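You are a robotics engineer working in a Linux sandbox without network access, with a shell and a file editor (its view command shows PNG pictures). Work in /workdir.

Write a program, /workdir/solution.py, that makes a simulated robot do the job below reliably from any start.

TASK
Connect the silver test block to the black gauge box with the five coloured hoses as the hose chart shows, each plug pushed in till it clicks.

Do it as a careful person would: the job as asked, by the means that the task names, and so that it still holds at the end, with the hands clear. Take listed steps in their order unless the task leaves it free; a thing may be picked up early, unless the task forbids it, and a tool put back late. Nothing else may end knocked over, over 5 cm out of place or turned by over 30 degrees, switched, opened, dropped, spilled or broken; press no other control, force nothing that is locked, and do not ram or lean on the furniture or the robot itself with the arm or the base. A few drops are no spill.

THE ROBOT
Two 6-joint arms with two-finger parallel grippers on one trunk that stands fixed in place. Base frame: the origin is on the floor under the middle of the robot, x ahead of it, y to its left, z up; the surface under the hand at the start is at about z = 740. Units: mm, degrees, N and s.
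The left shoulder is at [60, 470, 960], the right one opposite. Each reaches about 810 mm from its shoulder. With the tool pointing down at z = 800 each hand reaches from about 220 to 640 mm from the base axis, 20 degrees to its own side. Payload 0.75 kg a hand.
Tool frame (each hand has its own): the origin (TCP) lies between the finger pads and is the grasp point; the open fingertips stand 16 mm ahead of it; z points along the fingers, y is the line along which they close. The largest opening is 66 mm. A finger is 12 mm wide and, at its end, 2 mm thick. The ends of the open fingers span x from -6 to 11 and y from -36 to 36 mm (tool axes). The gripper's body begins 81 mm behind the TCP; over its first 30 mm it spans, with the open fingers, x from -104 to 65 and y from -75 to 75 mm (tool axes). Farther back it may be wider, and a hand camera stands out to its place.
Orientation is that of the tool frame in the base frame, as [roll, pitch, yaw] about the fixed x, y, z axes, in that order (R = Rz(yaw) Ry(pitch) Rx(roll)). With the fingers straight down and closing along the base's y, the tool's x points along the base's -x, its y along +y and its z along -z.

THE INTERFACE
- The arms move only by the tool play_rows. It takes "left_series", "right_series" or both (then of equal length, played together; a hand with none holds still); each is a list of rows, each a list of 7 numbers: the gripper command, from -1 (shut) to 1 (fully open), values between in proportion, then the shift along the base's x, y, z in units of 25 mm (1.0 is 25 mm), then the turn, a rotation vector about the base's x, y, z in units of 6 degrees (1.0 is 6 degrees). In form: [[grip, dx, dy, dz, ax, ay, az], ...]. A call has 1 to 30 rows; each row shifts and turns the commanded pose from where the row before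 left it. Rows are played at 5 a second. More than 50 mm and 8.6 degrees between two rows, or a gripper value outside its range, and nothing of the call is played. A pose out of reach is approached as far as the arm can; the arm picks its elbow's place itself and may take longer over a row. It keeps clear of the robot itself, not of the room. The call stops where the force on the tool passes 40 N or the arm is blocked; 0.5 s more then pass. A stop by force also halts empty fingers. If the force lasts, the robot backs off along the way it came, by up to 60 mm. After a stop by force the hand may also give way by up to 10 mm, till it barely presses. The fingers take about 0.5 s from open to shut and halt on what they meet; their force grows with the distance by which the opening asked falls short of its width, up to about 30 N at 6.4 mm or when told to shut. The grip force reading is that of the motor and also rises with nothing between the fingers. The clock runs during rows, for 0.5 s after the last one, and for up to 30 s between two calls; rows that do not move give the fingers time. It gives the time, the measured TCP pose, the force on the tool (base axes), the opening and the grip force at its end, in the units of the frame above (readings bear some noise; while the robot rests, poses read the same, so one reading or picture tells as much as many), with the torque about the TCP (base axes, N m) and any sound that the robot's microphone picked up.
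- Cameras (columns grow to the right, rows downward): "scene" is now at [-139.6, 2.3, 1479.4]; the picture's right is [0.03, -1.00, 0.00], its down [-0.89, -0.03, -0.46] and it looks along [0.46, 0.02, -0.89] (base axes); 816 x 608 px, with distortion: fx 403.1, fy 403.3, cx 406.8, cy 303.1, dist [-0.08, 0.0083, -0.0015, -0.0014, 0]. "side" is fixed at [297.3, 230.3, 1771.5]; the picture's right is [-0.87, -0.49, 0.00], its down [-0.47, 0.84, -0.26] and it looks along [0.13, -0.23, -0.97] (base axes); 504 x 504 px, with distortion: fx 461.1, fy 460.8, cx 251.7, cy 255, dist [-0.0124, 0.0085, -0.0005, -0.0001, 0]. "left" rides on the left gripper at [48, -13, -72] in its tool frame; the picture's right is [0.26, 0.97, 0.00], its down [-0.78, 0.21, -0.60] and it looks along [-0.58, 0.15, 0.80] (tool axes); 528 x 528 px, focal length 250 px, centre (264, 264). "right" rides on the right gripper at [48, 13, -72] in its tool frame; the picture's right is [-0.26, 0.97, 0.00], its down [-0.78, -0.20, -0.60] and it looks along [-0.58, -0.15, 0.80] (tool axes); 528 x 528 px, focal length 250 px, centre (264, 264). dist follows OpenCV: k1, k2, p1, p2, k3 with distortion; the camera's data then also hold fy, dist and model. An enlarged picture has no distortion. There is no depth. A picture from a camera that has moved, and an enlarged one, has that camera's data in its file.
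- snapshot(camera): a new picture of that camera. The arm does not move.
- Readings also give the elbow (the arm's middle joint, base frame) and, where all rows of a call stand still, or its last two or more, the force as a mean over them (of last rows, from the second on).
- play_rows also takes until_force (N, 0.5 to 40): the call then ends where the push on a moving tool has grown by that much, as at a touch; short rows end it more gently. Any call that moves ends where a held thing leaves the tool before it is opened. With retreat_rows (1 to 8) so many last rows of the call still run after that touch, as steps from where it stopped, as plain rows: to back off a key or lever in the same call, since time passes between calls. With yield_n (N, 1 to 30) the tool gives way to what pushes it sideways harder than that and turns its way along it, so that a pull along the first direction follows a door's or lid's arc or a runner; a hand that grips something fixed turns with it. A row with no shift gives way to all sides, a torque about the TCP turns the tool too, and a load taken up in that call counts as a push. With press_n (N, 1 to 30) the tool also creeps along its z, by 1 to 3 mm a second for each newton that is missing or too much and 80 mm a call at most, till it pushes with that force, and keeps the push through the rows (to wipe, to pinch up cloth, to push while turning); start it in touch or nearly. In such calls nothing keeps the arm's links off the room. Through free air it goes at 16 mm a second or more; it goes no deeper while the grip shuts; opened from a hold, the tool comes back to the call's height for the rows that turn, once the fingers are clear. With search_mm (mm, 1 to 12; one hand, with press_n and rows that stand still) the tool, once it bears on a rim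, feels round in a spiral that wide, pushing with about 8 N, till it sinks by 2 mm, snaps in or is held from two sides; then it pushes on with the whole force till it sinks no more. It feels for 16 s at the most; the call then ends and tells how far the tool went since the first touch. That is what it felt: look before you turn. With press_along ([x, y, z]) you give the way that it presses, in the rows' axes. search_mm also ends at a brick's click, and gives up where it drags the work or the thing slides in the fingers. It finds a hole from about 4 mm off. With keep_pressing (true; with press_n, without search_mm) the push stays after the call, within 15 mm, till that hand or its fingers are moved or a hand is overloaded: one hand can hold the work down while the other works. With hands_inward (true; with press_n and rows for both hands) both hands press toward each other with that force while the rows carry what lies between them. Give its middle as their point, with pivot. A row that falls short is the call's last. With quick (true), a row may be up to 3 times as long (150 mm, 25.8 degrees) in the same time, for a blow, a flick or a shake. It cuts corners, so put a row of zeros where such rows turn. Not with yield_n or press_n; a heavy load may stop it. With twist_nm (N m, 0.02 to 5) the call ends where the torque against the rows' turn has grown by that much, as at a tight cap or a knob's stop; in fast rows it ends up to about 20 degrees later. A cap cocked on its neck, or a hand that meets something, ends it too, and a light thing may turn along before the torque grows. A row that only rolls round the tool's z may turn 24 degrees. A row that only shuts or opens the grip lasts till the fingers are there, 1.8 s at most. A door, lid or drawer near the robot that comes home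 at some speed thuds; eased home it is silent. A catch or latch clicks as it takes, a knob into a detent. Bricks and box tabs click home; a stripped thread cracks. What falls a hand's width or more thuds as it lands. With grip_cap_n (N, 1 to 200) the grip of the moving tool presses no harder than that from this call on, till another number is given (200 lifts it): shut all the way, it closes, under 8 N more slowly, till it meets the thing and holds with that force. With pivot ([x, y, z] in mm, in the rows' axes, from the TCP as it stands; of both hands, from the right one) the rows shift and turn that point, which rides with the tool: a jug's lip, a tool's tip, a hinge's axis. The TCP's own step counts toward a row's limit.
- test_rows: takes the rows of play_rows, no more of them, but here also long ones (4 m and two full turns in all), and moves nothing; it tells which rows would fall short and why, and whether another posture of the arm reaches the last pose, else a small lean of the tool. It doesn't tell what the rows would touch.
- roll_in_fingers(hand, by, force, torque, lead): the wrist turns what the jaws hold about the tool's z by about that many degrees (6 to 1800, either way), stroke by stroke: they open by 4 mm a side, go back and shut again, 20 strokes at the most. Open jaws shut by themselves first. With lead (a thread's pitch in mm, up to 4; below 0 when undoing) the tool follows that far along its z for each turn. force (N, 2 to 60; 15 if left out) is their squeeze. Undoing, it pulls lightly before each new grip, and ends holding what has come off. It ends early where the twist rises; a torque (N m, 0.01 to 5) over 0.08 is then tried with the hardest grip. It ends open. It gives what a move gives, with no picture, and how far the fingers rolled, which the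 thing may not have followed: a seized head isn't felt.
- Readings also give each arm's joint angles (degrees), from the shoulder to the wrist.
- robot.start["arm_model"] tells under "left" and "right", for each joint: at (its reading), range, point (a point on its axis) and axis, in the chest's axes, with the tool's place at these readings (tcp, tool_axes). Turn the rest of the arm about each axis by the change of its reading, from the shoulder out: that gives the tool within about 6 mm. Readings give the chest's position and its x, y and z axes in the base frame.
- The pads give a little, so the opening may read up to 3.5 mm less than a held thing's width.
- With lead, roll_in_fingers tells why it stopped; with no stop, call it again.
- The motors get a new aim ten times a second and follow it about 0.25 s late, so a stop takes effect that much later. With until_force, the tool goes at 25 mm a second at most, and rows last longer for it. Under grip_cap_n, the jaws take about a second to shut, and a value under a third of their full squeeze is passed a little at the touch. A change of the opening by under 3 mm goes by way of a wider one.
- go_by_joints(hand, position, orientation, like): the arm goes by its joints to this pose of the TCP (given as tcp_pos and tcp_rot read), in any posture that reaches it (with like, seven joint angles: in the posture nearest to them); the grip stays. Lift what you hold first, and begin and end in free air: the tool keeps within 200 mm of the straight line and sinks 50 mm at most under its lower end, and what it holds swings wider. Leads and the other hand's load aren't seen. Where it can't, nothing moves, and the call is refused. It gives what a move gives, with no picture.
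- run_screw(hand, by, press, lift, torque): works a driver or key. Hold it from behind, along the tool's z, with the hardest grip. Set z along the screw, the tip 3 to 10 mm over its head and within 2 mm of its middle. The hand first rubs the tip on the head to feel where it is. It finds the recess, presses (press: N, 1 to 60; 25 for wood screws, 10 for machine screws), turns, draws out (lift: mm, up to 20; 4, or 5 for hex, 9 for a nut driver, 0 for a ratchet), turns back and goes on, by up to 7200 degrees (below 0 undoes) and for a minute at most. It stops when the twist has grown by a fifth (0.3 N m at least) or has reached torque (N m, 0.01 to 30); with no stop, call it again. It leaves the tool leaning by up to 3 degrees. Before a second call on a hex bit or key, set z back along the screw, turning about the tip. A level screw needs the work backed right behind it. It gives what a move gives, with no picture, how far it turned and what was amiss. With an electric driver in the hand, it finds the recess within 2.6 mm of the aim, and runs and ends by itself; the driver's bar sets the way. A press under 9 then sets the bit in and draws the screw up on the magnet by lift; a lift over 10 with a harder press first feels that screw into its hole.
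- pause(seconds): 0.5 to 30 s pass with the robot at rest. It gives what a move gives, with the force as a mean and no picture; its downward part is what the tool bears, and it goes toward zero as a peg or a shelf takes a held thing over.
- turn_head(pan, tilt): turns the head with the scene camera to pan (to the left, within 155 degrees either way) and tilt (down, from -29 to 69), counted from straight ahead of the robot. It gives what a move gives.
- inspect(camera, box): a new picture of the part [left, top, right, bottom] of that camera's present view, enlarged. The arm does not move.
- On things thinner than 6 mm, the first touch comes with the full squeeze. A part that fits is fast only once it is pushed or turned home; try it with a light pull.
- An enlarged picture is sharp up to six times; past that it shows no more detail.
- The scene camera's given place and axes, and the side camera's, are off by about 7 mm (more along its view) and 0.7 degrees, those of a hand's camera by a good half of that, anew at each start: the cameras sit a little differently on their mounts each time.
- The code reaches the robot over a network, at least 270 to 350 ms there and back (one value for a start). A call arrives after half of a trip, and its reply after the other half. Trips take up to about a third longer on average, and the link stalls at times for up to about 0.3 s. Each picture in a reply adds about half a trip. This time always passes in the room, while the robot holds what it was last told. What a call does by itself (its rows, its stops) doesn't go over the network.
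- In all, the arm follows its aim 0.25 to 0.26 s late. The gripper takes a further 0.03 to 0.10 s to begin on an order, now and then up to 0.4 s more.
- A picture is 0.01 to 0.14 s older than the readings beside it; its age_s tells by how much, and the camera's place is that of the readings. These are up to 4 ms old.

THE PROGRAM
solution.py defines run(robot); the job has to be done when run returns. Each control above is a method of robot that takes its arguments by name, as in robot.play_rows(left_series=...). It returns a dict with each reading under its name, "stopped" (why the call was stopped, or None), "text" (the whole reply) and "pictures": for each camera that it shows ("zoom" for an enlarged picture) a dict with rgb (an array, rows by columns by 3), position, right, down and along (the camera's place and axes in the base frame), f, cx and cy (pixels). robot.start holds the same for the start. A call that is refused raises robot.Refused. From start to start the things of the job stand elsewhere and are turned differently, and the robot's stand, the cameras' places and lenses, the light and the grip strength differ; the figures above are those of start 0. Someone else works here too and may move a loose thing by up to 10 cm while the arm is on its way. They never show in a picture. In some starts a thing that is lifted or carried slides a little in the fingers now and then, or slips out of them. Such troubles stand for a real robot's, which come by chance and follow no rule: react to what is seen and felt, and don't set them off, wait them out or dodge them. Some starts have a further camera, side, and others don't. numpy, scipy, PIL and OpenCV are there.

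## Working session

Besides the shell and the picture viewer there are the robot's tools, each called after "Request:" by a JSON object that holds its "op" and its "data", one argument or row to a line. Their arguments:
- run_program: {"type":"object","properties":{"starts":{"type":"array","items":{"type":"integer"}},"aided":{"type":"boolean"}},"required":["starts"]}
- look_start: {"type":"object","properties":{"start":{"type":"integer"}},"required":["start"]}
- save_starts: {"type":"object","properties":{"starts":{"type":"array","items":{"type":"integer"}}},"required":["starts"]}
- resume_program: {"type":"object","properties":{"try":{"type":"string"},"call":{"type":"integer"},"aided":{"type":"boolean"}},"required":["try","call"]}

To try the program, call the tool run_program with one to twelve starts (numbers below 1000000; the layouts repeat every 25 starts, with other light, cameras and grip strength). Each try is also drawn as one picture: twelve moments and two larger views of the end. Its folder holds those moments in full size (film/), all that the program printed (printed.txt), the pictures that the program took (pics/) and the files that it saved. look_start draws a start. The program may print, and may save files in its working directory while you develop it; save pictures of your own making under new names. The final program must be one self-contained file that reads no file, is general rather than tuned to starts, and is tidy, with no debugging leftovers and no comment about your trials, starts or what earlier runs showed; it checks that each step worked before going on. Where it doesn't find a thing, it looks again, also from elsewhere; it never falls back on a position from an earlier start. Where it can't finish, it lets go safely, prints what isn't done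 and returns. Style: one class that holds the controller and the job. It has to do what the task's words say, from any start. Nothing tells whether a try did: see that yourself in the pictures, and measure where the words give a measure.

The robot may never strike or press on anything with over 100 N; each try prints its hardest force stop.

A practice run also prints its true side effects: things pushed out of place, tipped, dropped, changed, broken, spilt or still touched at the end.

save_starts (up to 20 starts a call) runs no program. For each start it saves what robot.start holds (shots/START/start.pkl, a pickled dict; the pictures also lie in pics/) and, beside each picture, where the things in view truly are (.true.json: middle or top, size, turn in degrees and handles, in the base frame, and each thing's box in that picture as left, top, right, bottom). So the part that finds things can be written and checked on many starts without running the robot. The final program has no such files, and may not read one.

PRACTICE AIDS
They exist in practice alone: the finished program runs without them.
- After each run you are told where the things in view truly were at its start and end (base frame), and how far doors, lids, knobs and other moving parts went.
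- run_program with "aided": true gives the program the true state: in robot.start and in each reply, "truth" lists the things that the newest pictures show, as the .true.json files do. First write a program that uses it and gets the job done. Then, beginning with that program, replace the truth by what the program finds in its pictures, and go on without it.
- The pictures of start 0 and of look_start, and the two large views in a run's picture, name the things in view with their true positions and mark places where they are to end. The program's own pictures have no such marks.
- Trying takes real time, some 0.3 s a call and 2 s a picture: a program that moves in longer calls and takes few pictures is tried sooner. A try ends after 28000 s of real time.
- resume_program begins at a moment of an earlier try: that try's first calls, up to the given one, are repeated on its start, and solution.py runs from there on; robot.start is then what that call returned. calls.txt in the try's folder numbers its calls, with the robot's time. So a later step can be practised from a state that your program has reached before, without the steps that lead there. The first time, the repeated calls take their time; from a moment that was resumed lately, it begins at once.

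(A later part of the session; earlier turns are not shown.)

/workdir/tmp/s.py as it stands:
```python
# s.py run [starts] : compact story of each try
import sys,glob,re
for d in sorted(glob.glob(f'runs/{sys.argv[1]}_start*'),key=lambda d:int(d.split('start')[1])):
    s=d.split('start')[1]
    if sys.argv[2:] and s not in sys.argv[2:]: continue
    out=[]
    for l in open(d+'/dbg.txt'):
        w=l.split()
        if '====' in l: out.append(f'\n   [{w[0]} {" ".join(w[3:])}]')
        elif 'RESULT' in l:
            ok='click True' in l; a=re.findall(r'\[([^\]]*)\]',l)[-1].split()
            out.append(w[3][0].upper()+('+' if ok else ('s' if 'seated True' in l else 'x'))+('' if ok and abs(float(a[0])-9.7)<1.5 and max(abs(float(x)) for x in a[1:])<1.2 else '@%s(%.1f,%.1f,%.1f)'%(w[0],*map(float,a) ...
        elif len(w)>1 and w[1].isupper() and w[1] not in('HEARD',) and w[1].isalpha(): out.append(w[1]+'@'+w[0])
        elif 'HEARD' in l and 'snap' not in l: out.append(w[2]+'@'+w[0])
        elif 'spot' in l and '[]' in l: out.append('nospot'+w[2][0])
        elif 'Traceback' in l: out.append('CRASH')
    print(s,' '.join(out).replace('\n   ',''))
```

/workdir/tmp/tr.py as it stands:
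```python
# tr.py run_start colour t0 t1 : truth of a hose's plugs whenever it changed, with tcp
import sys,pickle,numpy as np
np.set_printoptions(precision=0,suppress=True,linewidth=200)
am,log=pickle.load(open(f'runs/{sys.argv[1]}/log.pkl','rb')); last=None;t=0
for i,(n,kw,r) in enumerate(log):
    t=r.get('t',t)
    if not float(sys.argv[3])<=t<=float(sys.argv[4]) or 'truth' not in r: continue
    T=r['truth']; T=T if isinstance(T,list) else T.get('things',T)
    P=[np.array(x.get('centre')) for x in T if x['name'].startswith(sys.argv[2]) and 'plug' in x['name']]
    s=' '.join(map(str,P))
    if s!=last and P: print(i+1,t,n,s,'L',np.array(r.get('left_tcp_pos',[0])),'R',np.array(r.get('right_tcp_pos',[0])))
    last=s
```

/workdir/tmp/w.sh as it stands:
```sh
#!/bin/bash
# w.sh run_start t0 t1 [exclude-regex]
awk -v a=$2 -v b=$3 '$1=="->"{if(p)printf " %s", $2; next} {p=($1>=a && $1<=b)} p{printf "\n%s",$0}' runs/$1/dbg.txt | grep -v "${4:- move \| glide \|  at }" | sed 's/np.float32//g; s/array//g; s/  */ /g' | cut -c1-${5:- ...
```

View /workdir/tmp/a.png

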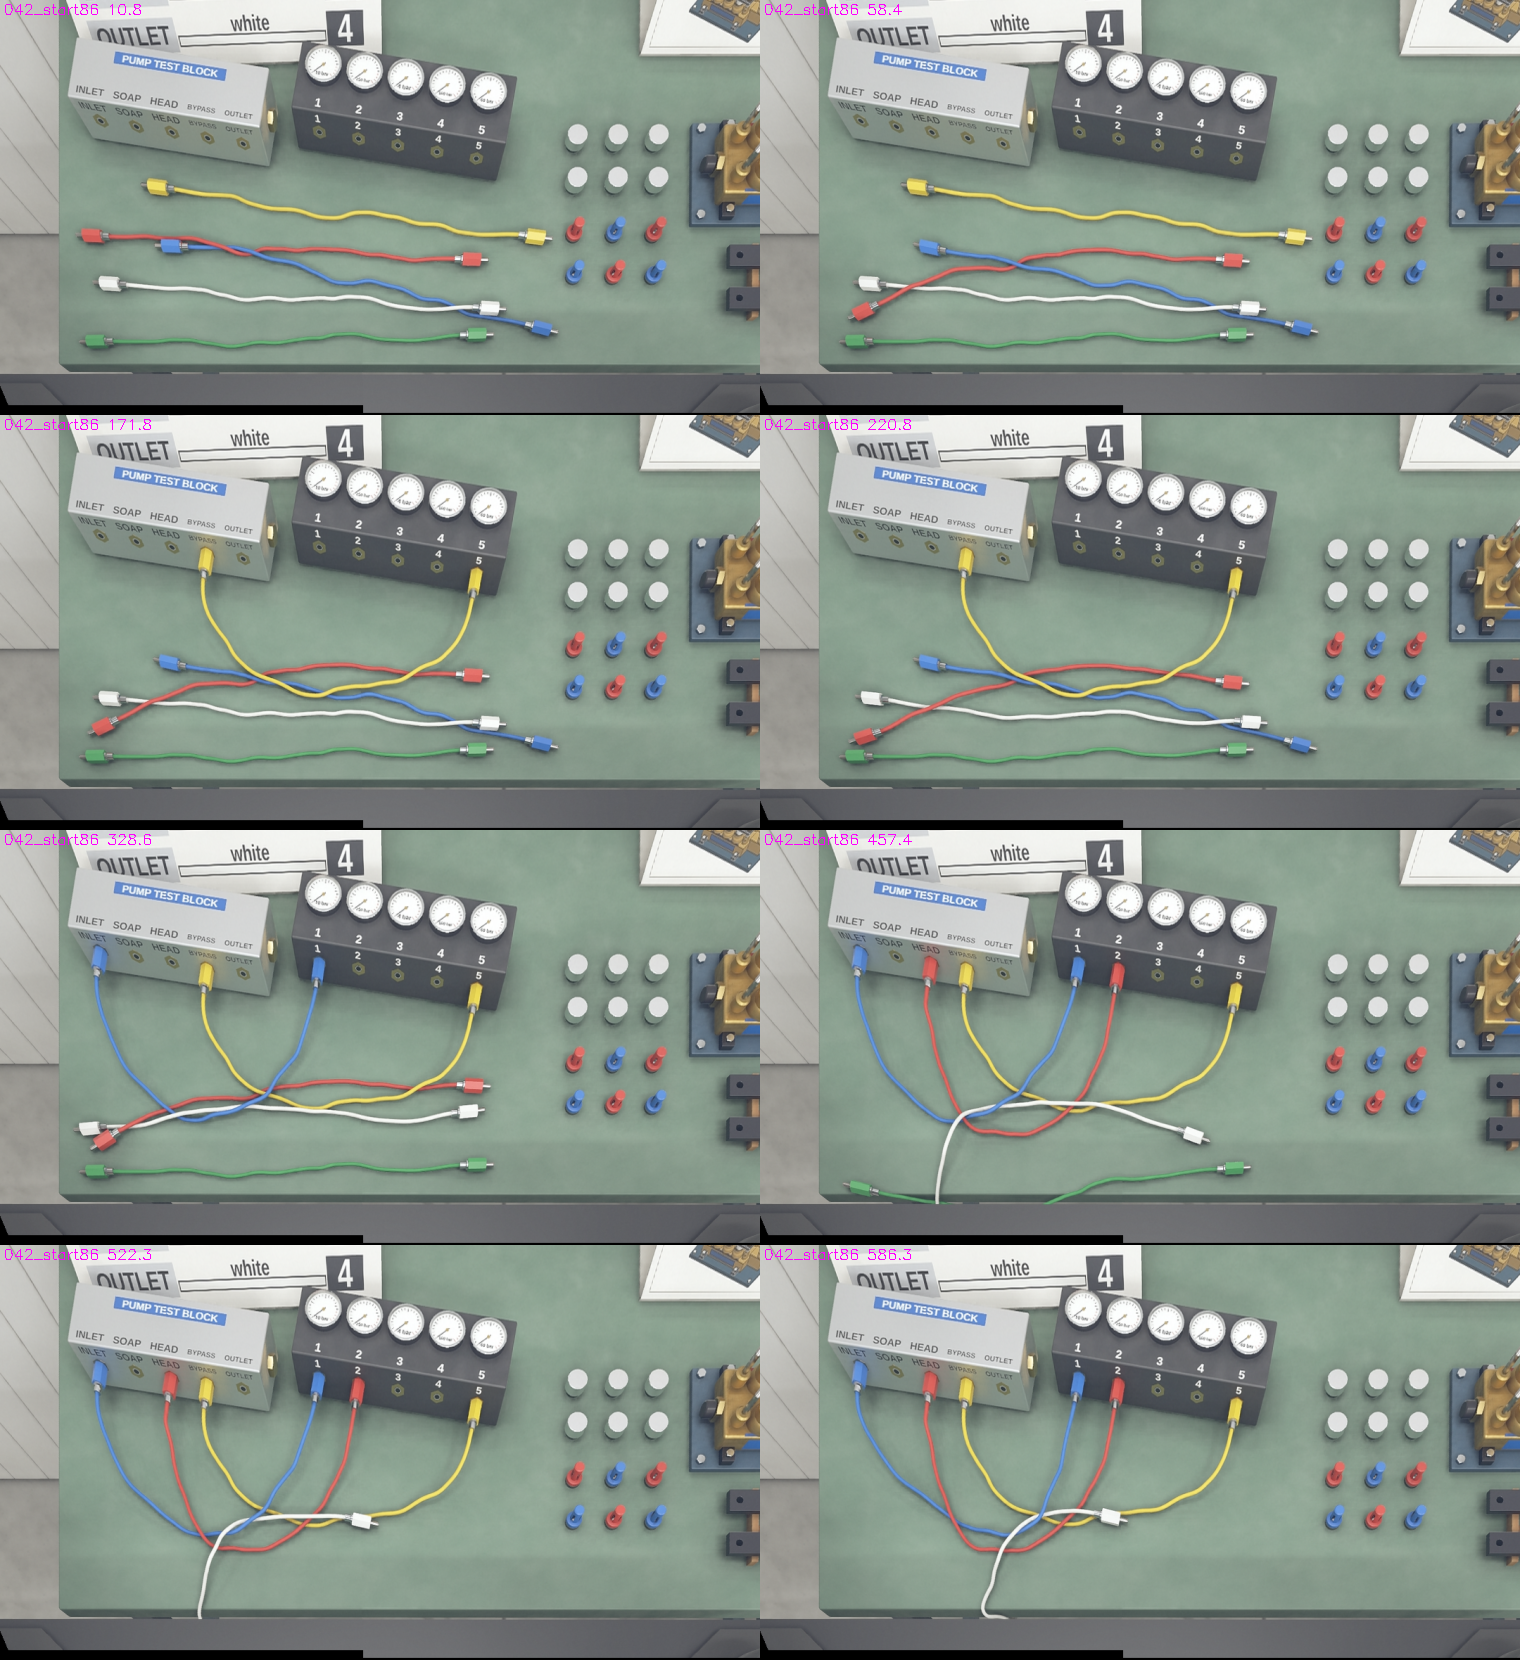

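```bash
cd /workdir && tmp/w.sh 042_start86 465 700 ' glide \|  at \|slide\|press\|socket\|lined\|lying\|box\|row' 200 | head -70; python3 tmp/tr.py 042_start86 white 365 660 | cut -c1-150 | head -50
```

```text
465.4 move left [295. 200. 930.] err [ -1.3 3.6 -10.2] [ 1.29 1.3 -0.03]
465.4 move right [ 295. -200. 930.] err [ 1.4 -0.7 -6. ] [-0.49 0.7 -0.45]
465.4 PEEK o087
465.4 hose white 477 ['blue'] [('right', ([316., -78.]), -110.0, (1.39), [])]
465.4 order ('white', 'green') [np.float64(1.2)]
465.4 ==== connect white
465.4 grasp left [-0.2 -0.21 -0.96] 28.00
465.4 FETCH left white [244. 289.2] 81.78 22.00
483.8 move left [261.47 285.77 823.5 ] err [-2.77 2.83 5.7 ] [ 2.44 2.12 -0.05]
483.8 take left [16.35 -8.04] -25.28 22.00
483.8 grasp left [-0.16 0.07 -0.98] 28.00
486.8 move left [263.77 279.23 788.54] err [ 0.63 -0.33 -0.14] [-0.14 0.4 -0.27]
486.8 take left [0.57 0.8 ] -22.30 22.00
486.8 grasp left [-0.16 0.07 -0.98] 28.00
489.3 move left [264.37 280.08 765.54] err [ 1.53 -2.78 0.26] [ 0.02 -0.22 -0.12]
501.3 took 2.40 [2.4, -0.6, 9.7] [ 1.23 0.42 -2.24]
501.3 LAY left [275.8 209.47 748.5 ] 80.00
508.6 HEARD thud, thud call 321
512.4 move left [278.39 207.93 793.5 ] err [-1.19 4.37 -6.2 ] [ 0.62 1.19 -0.07]
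514.0 move left [278.39 207.93 762.5 ] err [ 0.41 1.87 -0.3 ] [0.15 0.27 0.25]
518.8 move left [277.52 200.43 815.85] err [-0.52 -2.13 1.55] [-0.45 -0.22 -0.15]
522.3 move left [300 470 980] err [ 1.2 -6.2 4. ] [-1.2 0.35 0.31]
522.3 move right [ 300 -470 980] err [-2.4 1.1 8.1] [-0.07 -1.06 0.6 ]
522.3 hose white 352 ['blue'] [('right', ([358., 26.]), -105.0, (1.38), [])]
530.4 move left [295. 200. 930.] err [-0.2 3.3 -6.4] [0.9 0.9 0.01]
530.4 move right [ 295. -200. 930.] err [ 1. -3.3 -6.7] [-0.69 0.7 -0.43]
530.4 PEEK o088
530.4 hose green 48 [] []
530.4 hose white 345 ['blue'] [('right', ([358., 26.]), -105.0, (1.38), [])]
530.4 order ('white', 'green') [np.float64(2.7)]
530.4 ==== connect white
530.4 grasp left [-0.23 -0.18 -0.96] 28.00
530.4 FETCH left white [250. 254.4] 222.95 22.00
547.6 move left [267.03 248.82 823.5 ] err [-1.33 0.48 3.2 ] [ 2.57 1.87 -0.65]
547.6 take left [-0.57 -1.5 ] -19.97 22.00
547.6 grasp left [-0.16 0.06 -0.98] 28.00
550.4 move left [252.89 251.05 788.54] err [ 0.21 1.55 -0.04] [-0.09 0.03 0.29]
550.4 take left [-0.64 -0.94] -18.75 22.00
550.4 grasp left [-0.16 0.06 -0.98] 28.00
552.8 move left [252.26 250.13 765.54] err [-1.26 -0.23 -1.44] [ 0.22 0.35 -0.07]
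565.1 took 3.50 [0.5, -0.3, 3.7] [-0.56 -0.83 -1.94]
565.1 LAY left [271.29 130.44 748.5 ] 80.00
576.5 move left [273.88 128.9 809.71] err [-1.38 3.9 -7.71] [ 0.77 1.46 -0.42]
578.4 move left [273.88 128.9 762.5 ] err [ 1.82 -1.3 1.6 ] [-0.12 -0.08 -0.12]
582.6 move left [273.95 118.61 818.08] err [-1.05 -1.31 2.32] [0. 0. 0.4]
586.3 move left [300 470 980] err [-0.9 -3.6 4.3] [-1.7 0.7 0.41]
586.3 move right [ 300 -470 980] err [1.2 3.1 5.7] [-0.35 -0.92 0.3 ]
586.3 hose white 299 ['blue'] [('right', ([363., 40.]), -105.0, (1.38), [])]
594.1 move left [295. 200. 930.] err [ 3.2 1.6 -6.7] [ 0.8 0.9 -0.18]
594.1 move right [ 295. -200. 930.] err [-1.1 -4.5 -3.9] [-0.69 1.1 -0.13]
594.1 PEEK o089
594.1 hose white 287 ['blue'] [('right', ([363., 40.]), -105.0, (1.38), [])]
594.1 order ('white',) []
594.1 ==== connect white
594.1 grasp left [-0.27 -0.27 -0.93] 22.00
594.1 FETCH left white [246. 224.] 271.87 22.00
611.5 move left [262.88 217.91 823.5 ] err [-2.78 2.49 1.6 ] [ 2.51 1.72 -0.47]
611.5 take left [-0.17 -1.82] -11.23 22.00
611.5 grasp left [-0.17 0.03 -0.98] 28.00
614.3 move left [249.33 220.46 788.54] err [ 1.17 -0.46 -0.54] [-0.06 0.22 0.04]
614.3 take left [-1.34 0.42] -17.16 22.00
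614.3 grasp left [-0.17 0.05 -0.98] 28.00
616.8 move left [247.97 220.79 765.54] err [-0.17 0.61 -0.44] [ 0.03 0.1 -0.14]
630.2 took 3.80 [2.0, -2.7, 11.2] [-1.17 2.41 -2.14]
630.2 LAY left [272.79 82.26 748.5 ] 80.00
641.8 move left [275.38 80.73 821.16] err [ -0.88 5.27 -11.86] [ 1.01 1.12 -0.17]
643.8 move left [275.38 80.73 762.5 ] err [-0.48 0.97 -1.4 ] [ 0.02 0.1 -0.18]
647.7 move left [273.23 71.91 814.76] err [ 1.47 -3.71 1.14] [-0.25 -0.26 0.25]
651.6 move left [300 470 980] err [ 0.6 -4.5 9.5] [-1.77 0.49 0.41]
236 365.2 play_rows [339. 421. 748.] [ 350. -127.  747.] L [318. 393. 760.] R [ 384. -130.  758.]
238 367.4 play_rows [340. 420. 748.] [ 350. -127.  747.] L [319. 393. 760.] R [ 384. -131.  759.]
239 369.2 play_rows [339. 420. 747.] [ 350. -127.  747.] L [319. 393. 760.] R [ 384. -130.  759.]
240 371.5 play_rows [339. 417. 750.] [ 350. -127.  747.] L [328. 379. 806.] R [ 385. -114.  801.]
243 380.5 play_rows [267. 263. 764.] [320. -74. 749.] L [ 302.  345. 1004.] R [ 302.  -48. 1000.]
244 387.3 play_rows [245. 268. 754.] [326. -69. 747.] L [359. 300. 903.] R [360.  46. 902.]
245 389.4 play_rows [184. 310. 668.] [313. -78. 747.] L [446. 299. 819.] R [442.  48. 822.]
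246 391.9 play_rows [189. 310. 665.] [312. -78. 747.] L [448. 299. 820.] R [466.  41. 788.]
247 391.9 inspect [190. 310. 664.] [312. -78. 747.] L [0] R [0]
248 394.4 play_rows [190. 310. 664.] [313. -79. 747.] L [449. 298. 820.] R [479.  38. 788.]
253 400.3 play_rows [190. 310. 664.] [314. -79. 747.] L [449. 298. 820.] R [495.  31. 785.]
255 402.8 play_rows [190. 310. 664.] [315. -78. 747.] L [450. 298. 820.] R [501.  32. 788.]
263 412.8 play_rows [190. 310. 664.] [315. -77. 747.] L [450. 298. 820.] R [509.  29. 786.]
266 416.5 play_rows [190. 310. 664.] [316. -77. 747.] L [450. 298. 819.] R [513.  28. 785.]
280 436.5 play_rows [190. 314. 665.] [316. -77. 747.] L [506. 288. 788.] R [480.  12. 833.]
319 501.3 play_rows [190. 314. 666.] [316. -77. 747.] L [266. 280. 756.] R [ 297. -198.  924.]
320 508.6 play_rows [206. 191. 722.] [353.  14. 747.] L [274. 230. 790.] R [ 296. -198.  924.]
321 512.4 play_rows [200. 207. 702.] [353.  18. 748.] L [277. 212. 787.] R [ 296. -198.  924.]
322 514.0 play_rows [182. 216. 703.] [349.  18. 748.] L [279. 210. 762.] R [ 296. -198.  923.]
323 516.7 play_rows [186. 230. 685.] [349.  19. 747.] L [279. 210. 762.] R [ 296. -198.  923.]
324 518.8 play_rows [214. 217. 705.] [354.  26. 747.] L [277. 198. 817.] R [ 296. -198.  923.]
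325 522.3 play_rows [182. 235. 540.] [357.  26. 749.] L [301. 464. 984.] R [ 298. -469.  988.]
326 522.3 inspect [217. 273. 534.] [357.  26. 749.] L [0] R [0]
327 522.3 inspect [192. 253. 536.] [357.  26. 749.] L [0] R [0]
328 530.4 play_rows [214. 280. 536.] [357.  26. 749.] L [295. 203. 924.] R [ 296. -203.  923.]
329 530.4 snapshot [214. 274. 536.] [357.  26. 749.] L [0] R [0]
330 530.4 snapshot [214. 280. 536.] [357.  26. 749.] L [0] R [0]
331 530.4 test_rows [215. 279. 536.] [357.  26. 749.] L [0] R [0]
332 530.4 test_rows [213. 274. 536.] [357.  26. 749.] L [0] R [0]
333 530.4 test_rows [214. 276. 536.] [357.  26. 749.] L [0] R [0]
350 565.1 play_rows [213. 264. 535.] [357.  26. 749.] L [252. 249. 757.] R [ 296. -201.  923.]
351 572.4 play_rows [199. 112. 623.] [359.  35. 749.] L [267. 166. 804.] R [ 296. -201.  923.]
352 576.5 play_rows [232. 161. 588.] [360.  35. 749.] L [272. 133. 802.] R [ 296. -201.  923.]
353 578.4 play_rows [211. 169. 581.] [358.  36. 749.] L [276. 128. 764.] R [ 296. -201.  923.]
354 580.6 play_rows [222. 178. 572.] [358.  36. 749.] L [276. 128. 764.] R [ 296. -201.  923.]
355 582.6 play_rows [200. 151. 577.] [360.  42. 749.] L [273. 117. 820.] R [ 296. -201.  923.]
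356 586.3 play_rows [216. 214. 500.] [362.  42. 750.] L [299. 466. 984.] R [ 301. -467.  986.]
357 586.3 inspect [260. 227. 501.] [362.  42. 750.] L [0] R [0]
358 586.3 inspect [218. 211. 500.] [362.  42. 750.] L [0] R [0]
359 594.1 play_rows [235. 214. 499.] [362.  42. 750.] L [298. 202. 923.] R [ 294. -204.  926.]
384 637.3 play_rows [232. 162. 571.] [373.  59. 753.] L [265. 132. 813.] R [ 294. -202.  926.]
385 641.8 play_rows [240. 101. 550.] [393.  67. 750.] L [274.  86. 809.] R [ 294. -202.  926.]
386 643.8 play_rows [214.  91. 531.] [390.  67. 750.] L [275.  82. 761.] R [ 294. -202.  926.]
387 645.7 play_rows [223.  95. 529.] [390.  67. 750.] L [275.  81. 761.] R [ 294. -202.  926.]
388 647.7 play_rows [221. 109. 521.] [390.  67. 750.] L [275.  68. 816.] R [ 294. -202.  926.]
389 651.6 play_rows [223. 111. 521.] [390.  67. 750.] L [301. 466. 990.] R [ 300. -464.  985.]
390 651.6 inspect [222. 114. 521.] [390.  67. 750.] L [0] R [0]
391 651.6 inspect [224. 110. 521.] [390.  67. 750.] L [0] R [0]
392 659.4 play_rows [223. 113. 521.] [390.  67. 750.] L [293. 203. 922.] R [ 295. -203.  923.]
```

```bash
cd /workdir && python3 tmp/o.py 4 400 042_start86:35,37,39,87 ; cat tmp/o.py; ls runs/042_start86/film
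```

```text
# o.py cols size run:num ... -> tmp/a.png
import sys,cv2,numpy as np,glob
cols,size=int(sys.argv[1]),int(sys.argv[2]); ims=[]
for a in sys.argv[3:]:
    r,ns=a.split(':')
    for n in ns.split(','):
        im=cv2.imread(f'runs/{r}/o{int(n):03d}.jpg'); s=size/max(im.shape[:2]); im=cv2.resize(im,None,fx=s,fy=s,interpolation=cv2.INTER_AREA)
        c=np.zeros((size,size,3),'uint8'); c[:im.shape[0],:im.shape[1]]=im[:size,:size]; cv2.putText(c,f'{r} {n}',(3,14),0,0.5,(255,0,255)); ims.append(c)
while len(ims)%cols: ims.append(np.zeros_like(ims[0]))
cv2.imwrite('tmp/a.png',np.vstack([np.hstack(ims[i:i+cols]) for i in range(0,len(ims),cols)]))
00_0s.png
01_40s.png
02_65s.png
03_106s.png
04_149s.png
05_187s.png
06_260s.png
07_322s.png
08_446s.png
09_626s.png
10_696s.png
11_797s.png
```

View /workdir/tmp/a.png

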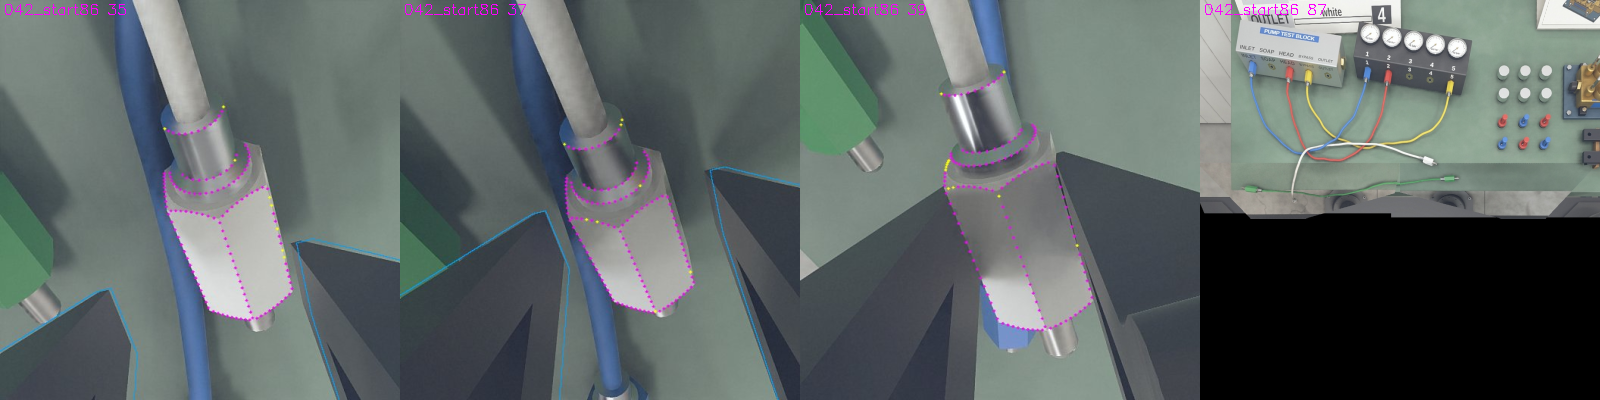

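```bash
cd /workdir; for r in 039 040 041 042; do for d in runs/${r}_start*; do grep -B3 "BADHOLD\|EMPTY" $d/dbg.txt | grep -v -- "->" | grep -B1 "BADHOLD\|EMPTY" | grep "held\|EMPTY" | sed "s|^|${d#runs/} |" | cut -c1-130; done; done
```

```text
039_start10 328.6 held left [ 3.04  0.57 10.32] pitch 10.74 yaw -0.47 q 0.65 gap 14.10
039_start13 379.1 EMPTY right 0.00
039_start18 476.9 held left [3.03 0.59 9.41] pitch 11.10 yaw 0.03 q 0.61 gap 13.90
039_start18 582.6 held right [-9.   -0.65 15.89] pitch 27.14 yaw -0.21 q 0.20 gap 14.10
039_start18 769.8 held left [ 0.08  0.51 16.07] pitch 13.20 yaw -1.44 q 0.67 gap 14.10
039_start23 488.9 STOPPED stopped in row 7 (right hand): the held thing left the tool; the commanded pose is now the measured one
039_start23 488.9 EMPTY right 0.00
040_start10 732.7 held right [ 1.55 -0.58 13.31] pitch 4.95 yaw -0.39 q 0.65 gap 15.90
040_start41 266.1 held right [ 1.9  -1.15 11.78] pitch 8.38 yaw 1.01 q 0.63 gap 13.80
040_start59  53.1 held right [-0.96  0.48 19.13] pitch -5.61 yaw 0.16 q 0.61 gap 14.80
040_start59 107.4 held right [-1.87  0.52 18.21] pitch 21.36 yaw 0.69 q 0.75 gap 15.80
040_start59 152.6 held right [-1.09  0.49 17.68] pitch 21.68 yaw -0.02 q 0.75 gap 15.80
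040_start59 285.7 STOPPED stopped in row 10 (right hand): the held thing left the tool; the commanded pose is now the measured one
040_start59 285.7 EMPTY right 0.00
040_start59 385.2 held right [ 0.23  0.47 21.17] pitch 20.63 yaw 0.21 q 0.72 gap 15.80
040_start59 437.4 held right [ 1.33  0.52 17.61] pitch 22.08 yaw -0.97 q 0.69 gap 15.80
040_start59 519.3 held right [ 8.16  0.35 18.19] pitch 23.08 yaw 0.45 q 0.80 gap 14.00
040_start59 584.4 held right [-2.62  0.5  17.99] pitch 20.95 yaw 0.10 q 0.75 gap 15.80
040_start59 584.4 EMPTY left 0.00
041_start46 340.5 held left [ 1.    0.41 17.52] pitch 8.82 yaw 0.25 q 0.63 gap 13.70
041_start59 284.2 held left [ 1.62  0.52 10.95] pitch 22.36 yaw 0.43 q 0.69 gap 15.80
041_start59 284.2 EMPTY right 0.00
041_start62 552.0 held left [ 4.96  0.57 18.87] pitch -4.06 yaw 0.23 q 0.49 gap 14.00
041_start75 170.3 held left [-1.6   0.51 14.33] pitch 6.37 yaw 1.19 q 0.67 gap 14.00
041_start94 671.8 held right [ 2.85 -0.72 18.54] pitch 22.28 yaw -1.00 q 0.69 gap 14.00
042_start65 507.9 held left [-2.06  0.5  17.72] pitch -3.36 yaw 0.36 q 0.59 gap 14.00
042_start82 387.4 held left [ 1.27  0.33 12.21] pitch -2.03 yaw 0.57 q 0.64 gap 14.00
042_start82 503.0 held left [ 3.41  0.36 11.3 ] pitch 22.37 yaw -0.50 q 0.71 gap 15.80
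042_start82 503.0 EMPTY right 0.00
042_start86 209.1 held right [-0.59 -0.56 12.28] pitch 2.56 yaw 0.69 q 0.63 gap 13.80
```

```bash
cd /workdir && python3 tmp/s.py 042 | sed 's/([^)]*)//g' | cut -c1-520
```

```text
38 [19.9 red] CROWDED@28.6 L+ R+@126.5 [134.4 white] L+@201.2 R+ [239.3 yellow] L+ R+@337.2 [344.9 blue] CROWDED@354.2 L+ R+ [463.1 green] R+@537.8 L+@568.8
48 [20.7 red] L+ R+@121.1 [129.1 yellow] L+ R+@233.7 [242.0 green] L+ R+ [349.7 blue] CROWDED@359.0 L+ R+@460.8 [468.8 white] R+ Lx@563.3 L+
51 [20.7 red] CROWDED@29.5 thud@58.0 STOPPED@63.6 L+ [109.7 red] R+ [179.0 blue] L+ R+@285.1 [293.4 yellow] CROWDED@303.3 R+ L+ [418.1 white] L+ R+@522.0 [530.6 green] L+ R+
52 [21.1 yellow] L+ Rx@119.4 R+ [158.2 red] L+ R+ [270.5 white] L+ R+ [383.4 blue] R+ L+ [492.6 green] R+ L+
56 [20.7 yellow] R+ L+@124.4 [132.0 red] R+ L+ [240.4 blue] R+ L+@338.9 [347.4 white] L+ R+@449.3 [457.2 green] R+ L+@561.5
65 [20.8 red] L+ R+@126.4 [134.3 white] L+ R+@235.6 [243.9 blue] L+ R+@344.4 [352.5 yellow] L+@423.9 R+@456.9 [464.8 green] SHORT@500.7 BADHOLD@507.9 MISSED@512.5 [521.5 green] L+ R+@628.4
68 CROWDED@29.8 UNTWIST@55.9 LAY@55.9 UNTWIST@94.0 LAY@94.0 STOPPED@97.8 UNTWIST@128.8 LAY@128.8 [141.1 yellow] R+ L+@245.0 [253.2 white] L+ R+@360.8 [369.2 red] STOPPED@410.2 L+ [454.3 green] L+ R+ [565.1 red] R+@625.6 [633.4 blue] L+ R+
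70 [20.9 yellow] R+@87.2 L+ [124.1 red] L+ R+@219.7 [227.7 blue] L+ R+@324.1 [332.4 green] L+ R+@428.8 [436.6 white] L+ R+
72 UNTWIST@45.5 LAY@45.5 UNTWIST@83.8 LAY@83.8 [96.9 red] L+ R+ UNTWIST@231.8 LAY@231.8 UNTWIST@267.1 LAY@267.1 UNTWIST@302.8 LAY@302.8 [315.0 yellow] R+@389.3 L+ [429.2 blue] R+ L+ [543.4 white] CROWDED@553.4 SHORT@581.0 L+@625.3 R+ [664.9 green] MISSED@709.9 [717.7 green] SHORT@741.4 L+ R+
80 [20.7 yellow] L+ R+@124.1 [132.0 red] R+ L+ [240.0 blue] L+@308.6 R+ [347.0 white] L+@414.4 R+@445.0 [452.9 green] R+ L+
82 CROWDED@29.5 UNTWIST@54.5 LAY@54.5 UNTWIST@91.0 LAY@91.0 UNTWIST@128.9 LAY@128.9 UNTWIST@166.5 LAY@166.5 [180.1 blue] CROWDED@190.5 R+ L+@297.9 [306.2 yellow] R+@381.0 BADHOLD@387.4 NOSOCKET@387.4 LAY@390.9 [404.9 yellow] L+@465.9 [473.8 red] EMPTY@503.0 STOPPED@505.2 MISSED@505.2 [512.5 white] R+ L+@618.4 [626.6 green] L+ R+@733.1 [741.1 red] R+ L+
86 UNTWIST@44.2 LAY@44.2 [58.4 yellow] L+@131.6 R+@163.8 [171.8 white] CROWDED@181.9 BADHOLD@209.1 MISSED@212.8 [220.8 blue] R+@289.4 L+ [328.6 red] CROWDED@338.8 R+@417.7 L+@449.0 PEEK@465.4 [465.4 white] FETCH@465.4 LAY@501.3 thud,@508.6 PEEK@530.4 [530.4 white] FETCH@530.4 LAY@565.1 PEEK@594.1 [594.1 white] FETCH@594.1 LAY@630.2 PEEK@659.4 [659.4 white] FETCH@659.4 LAY@696.2 PEEK@727.8 [727.8 white] FETCH@727.8 LAY@765.6 thud,@781.9 thud@783.9 PEEK@795.9
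```

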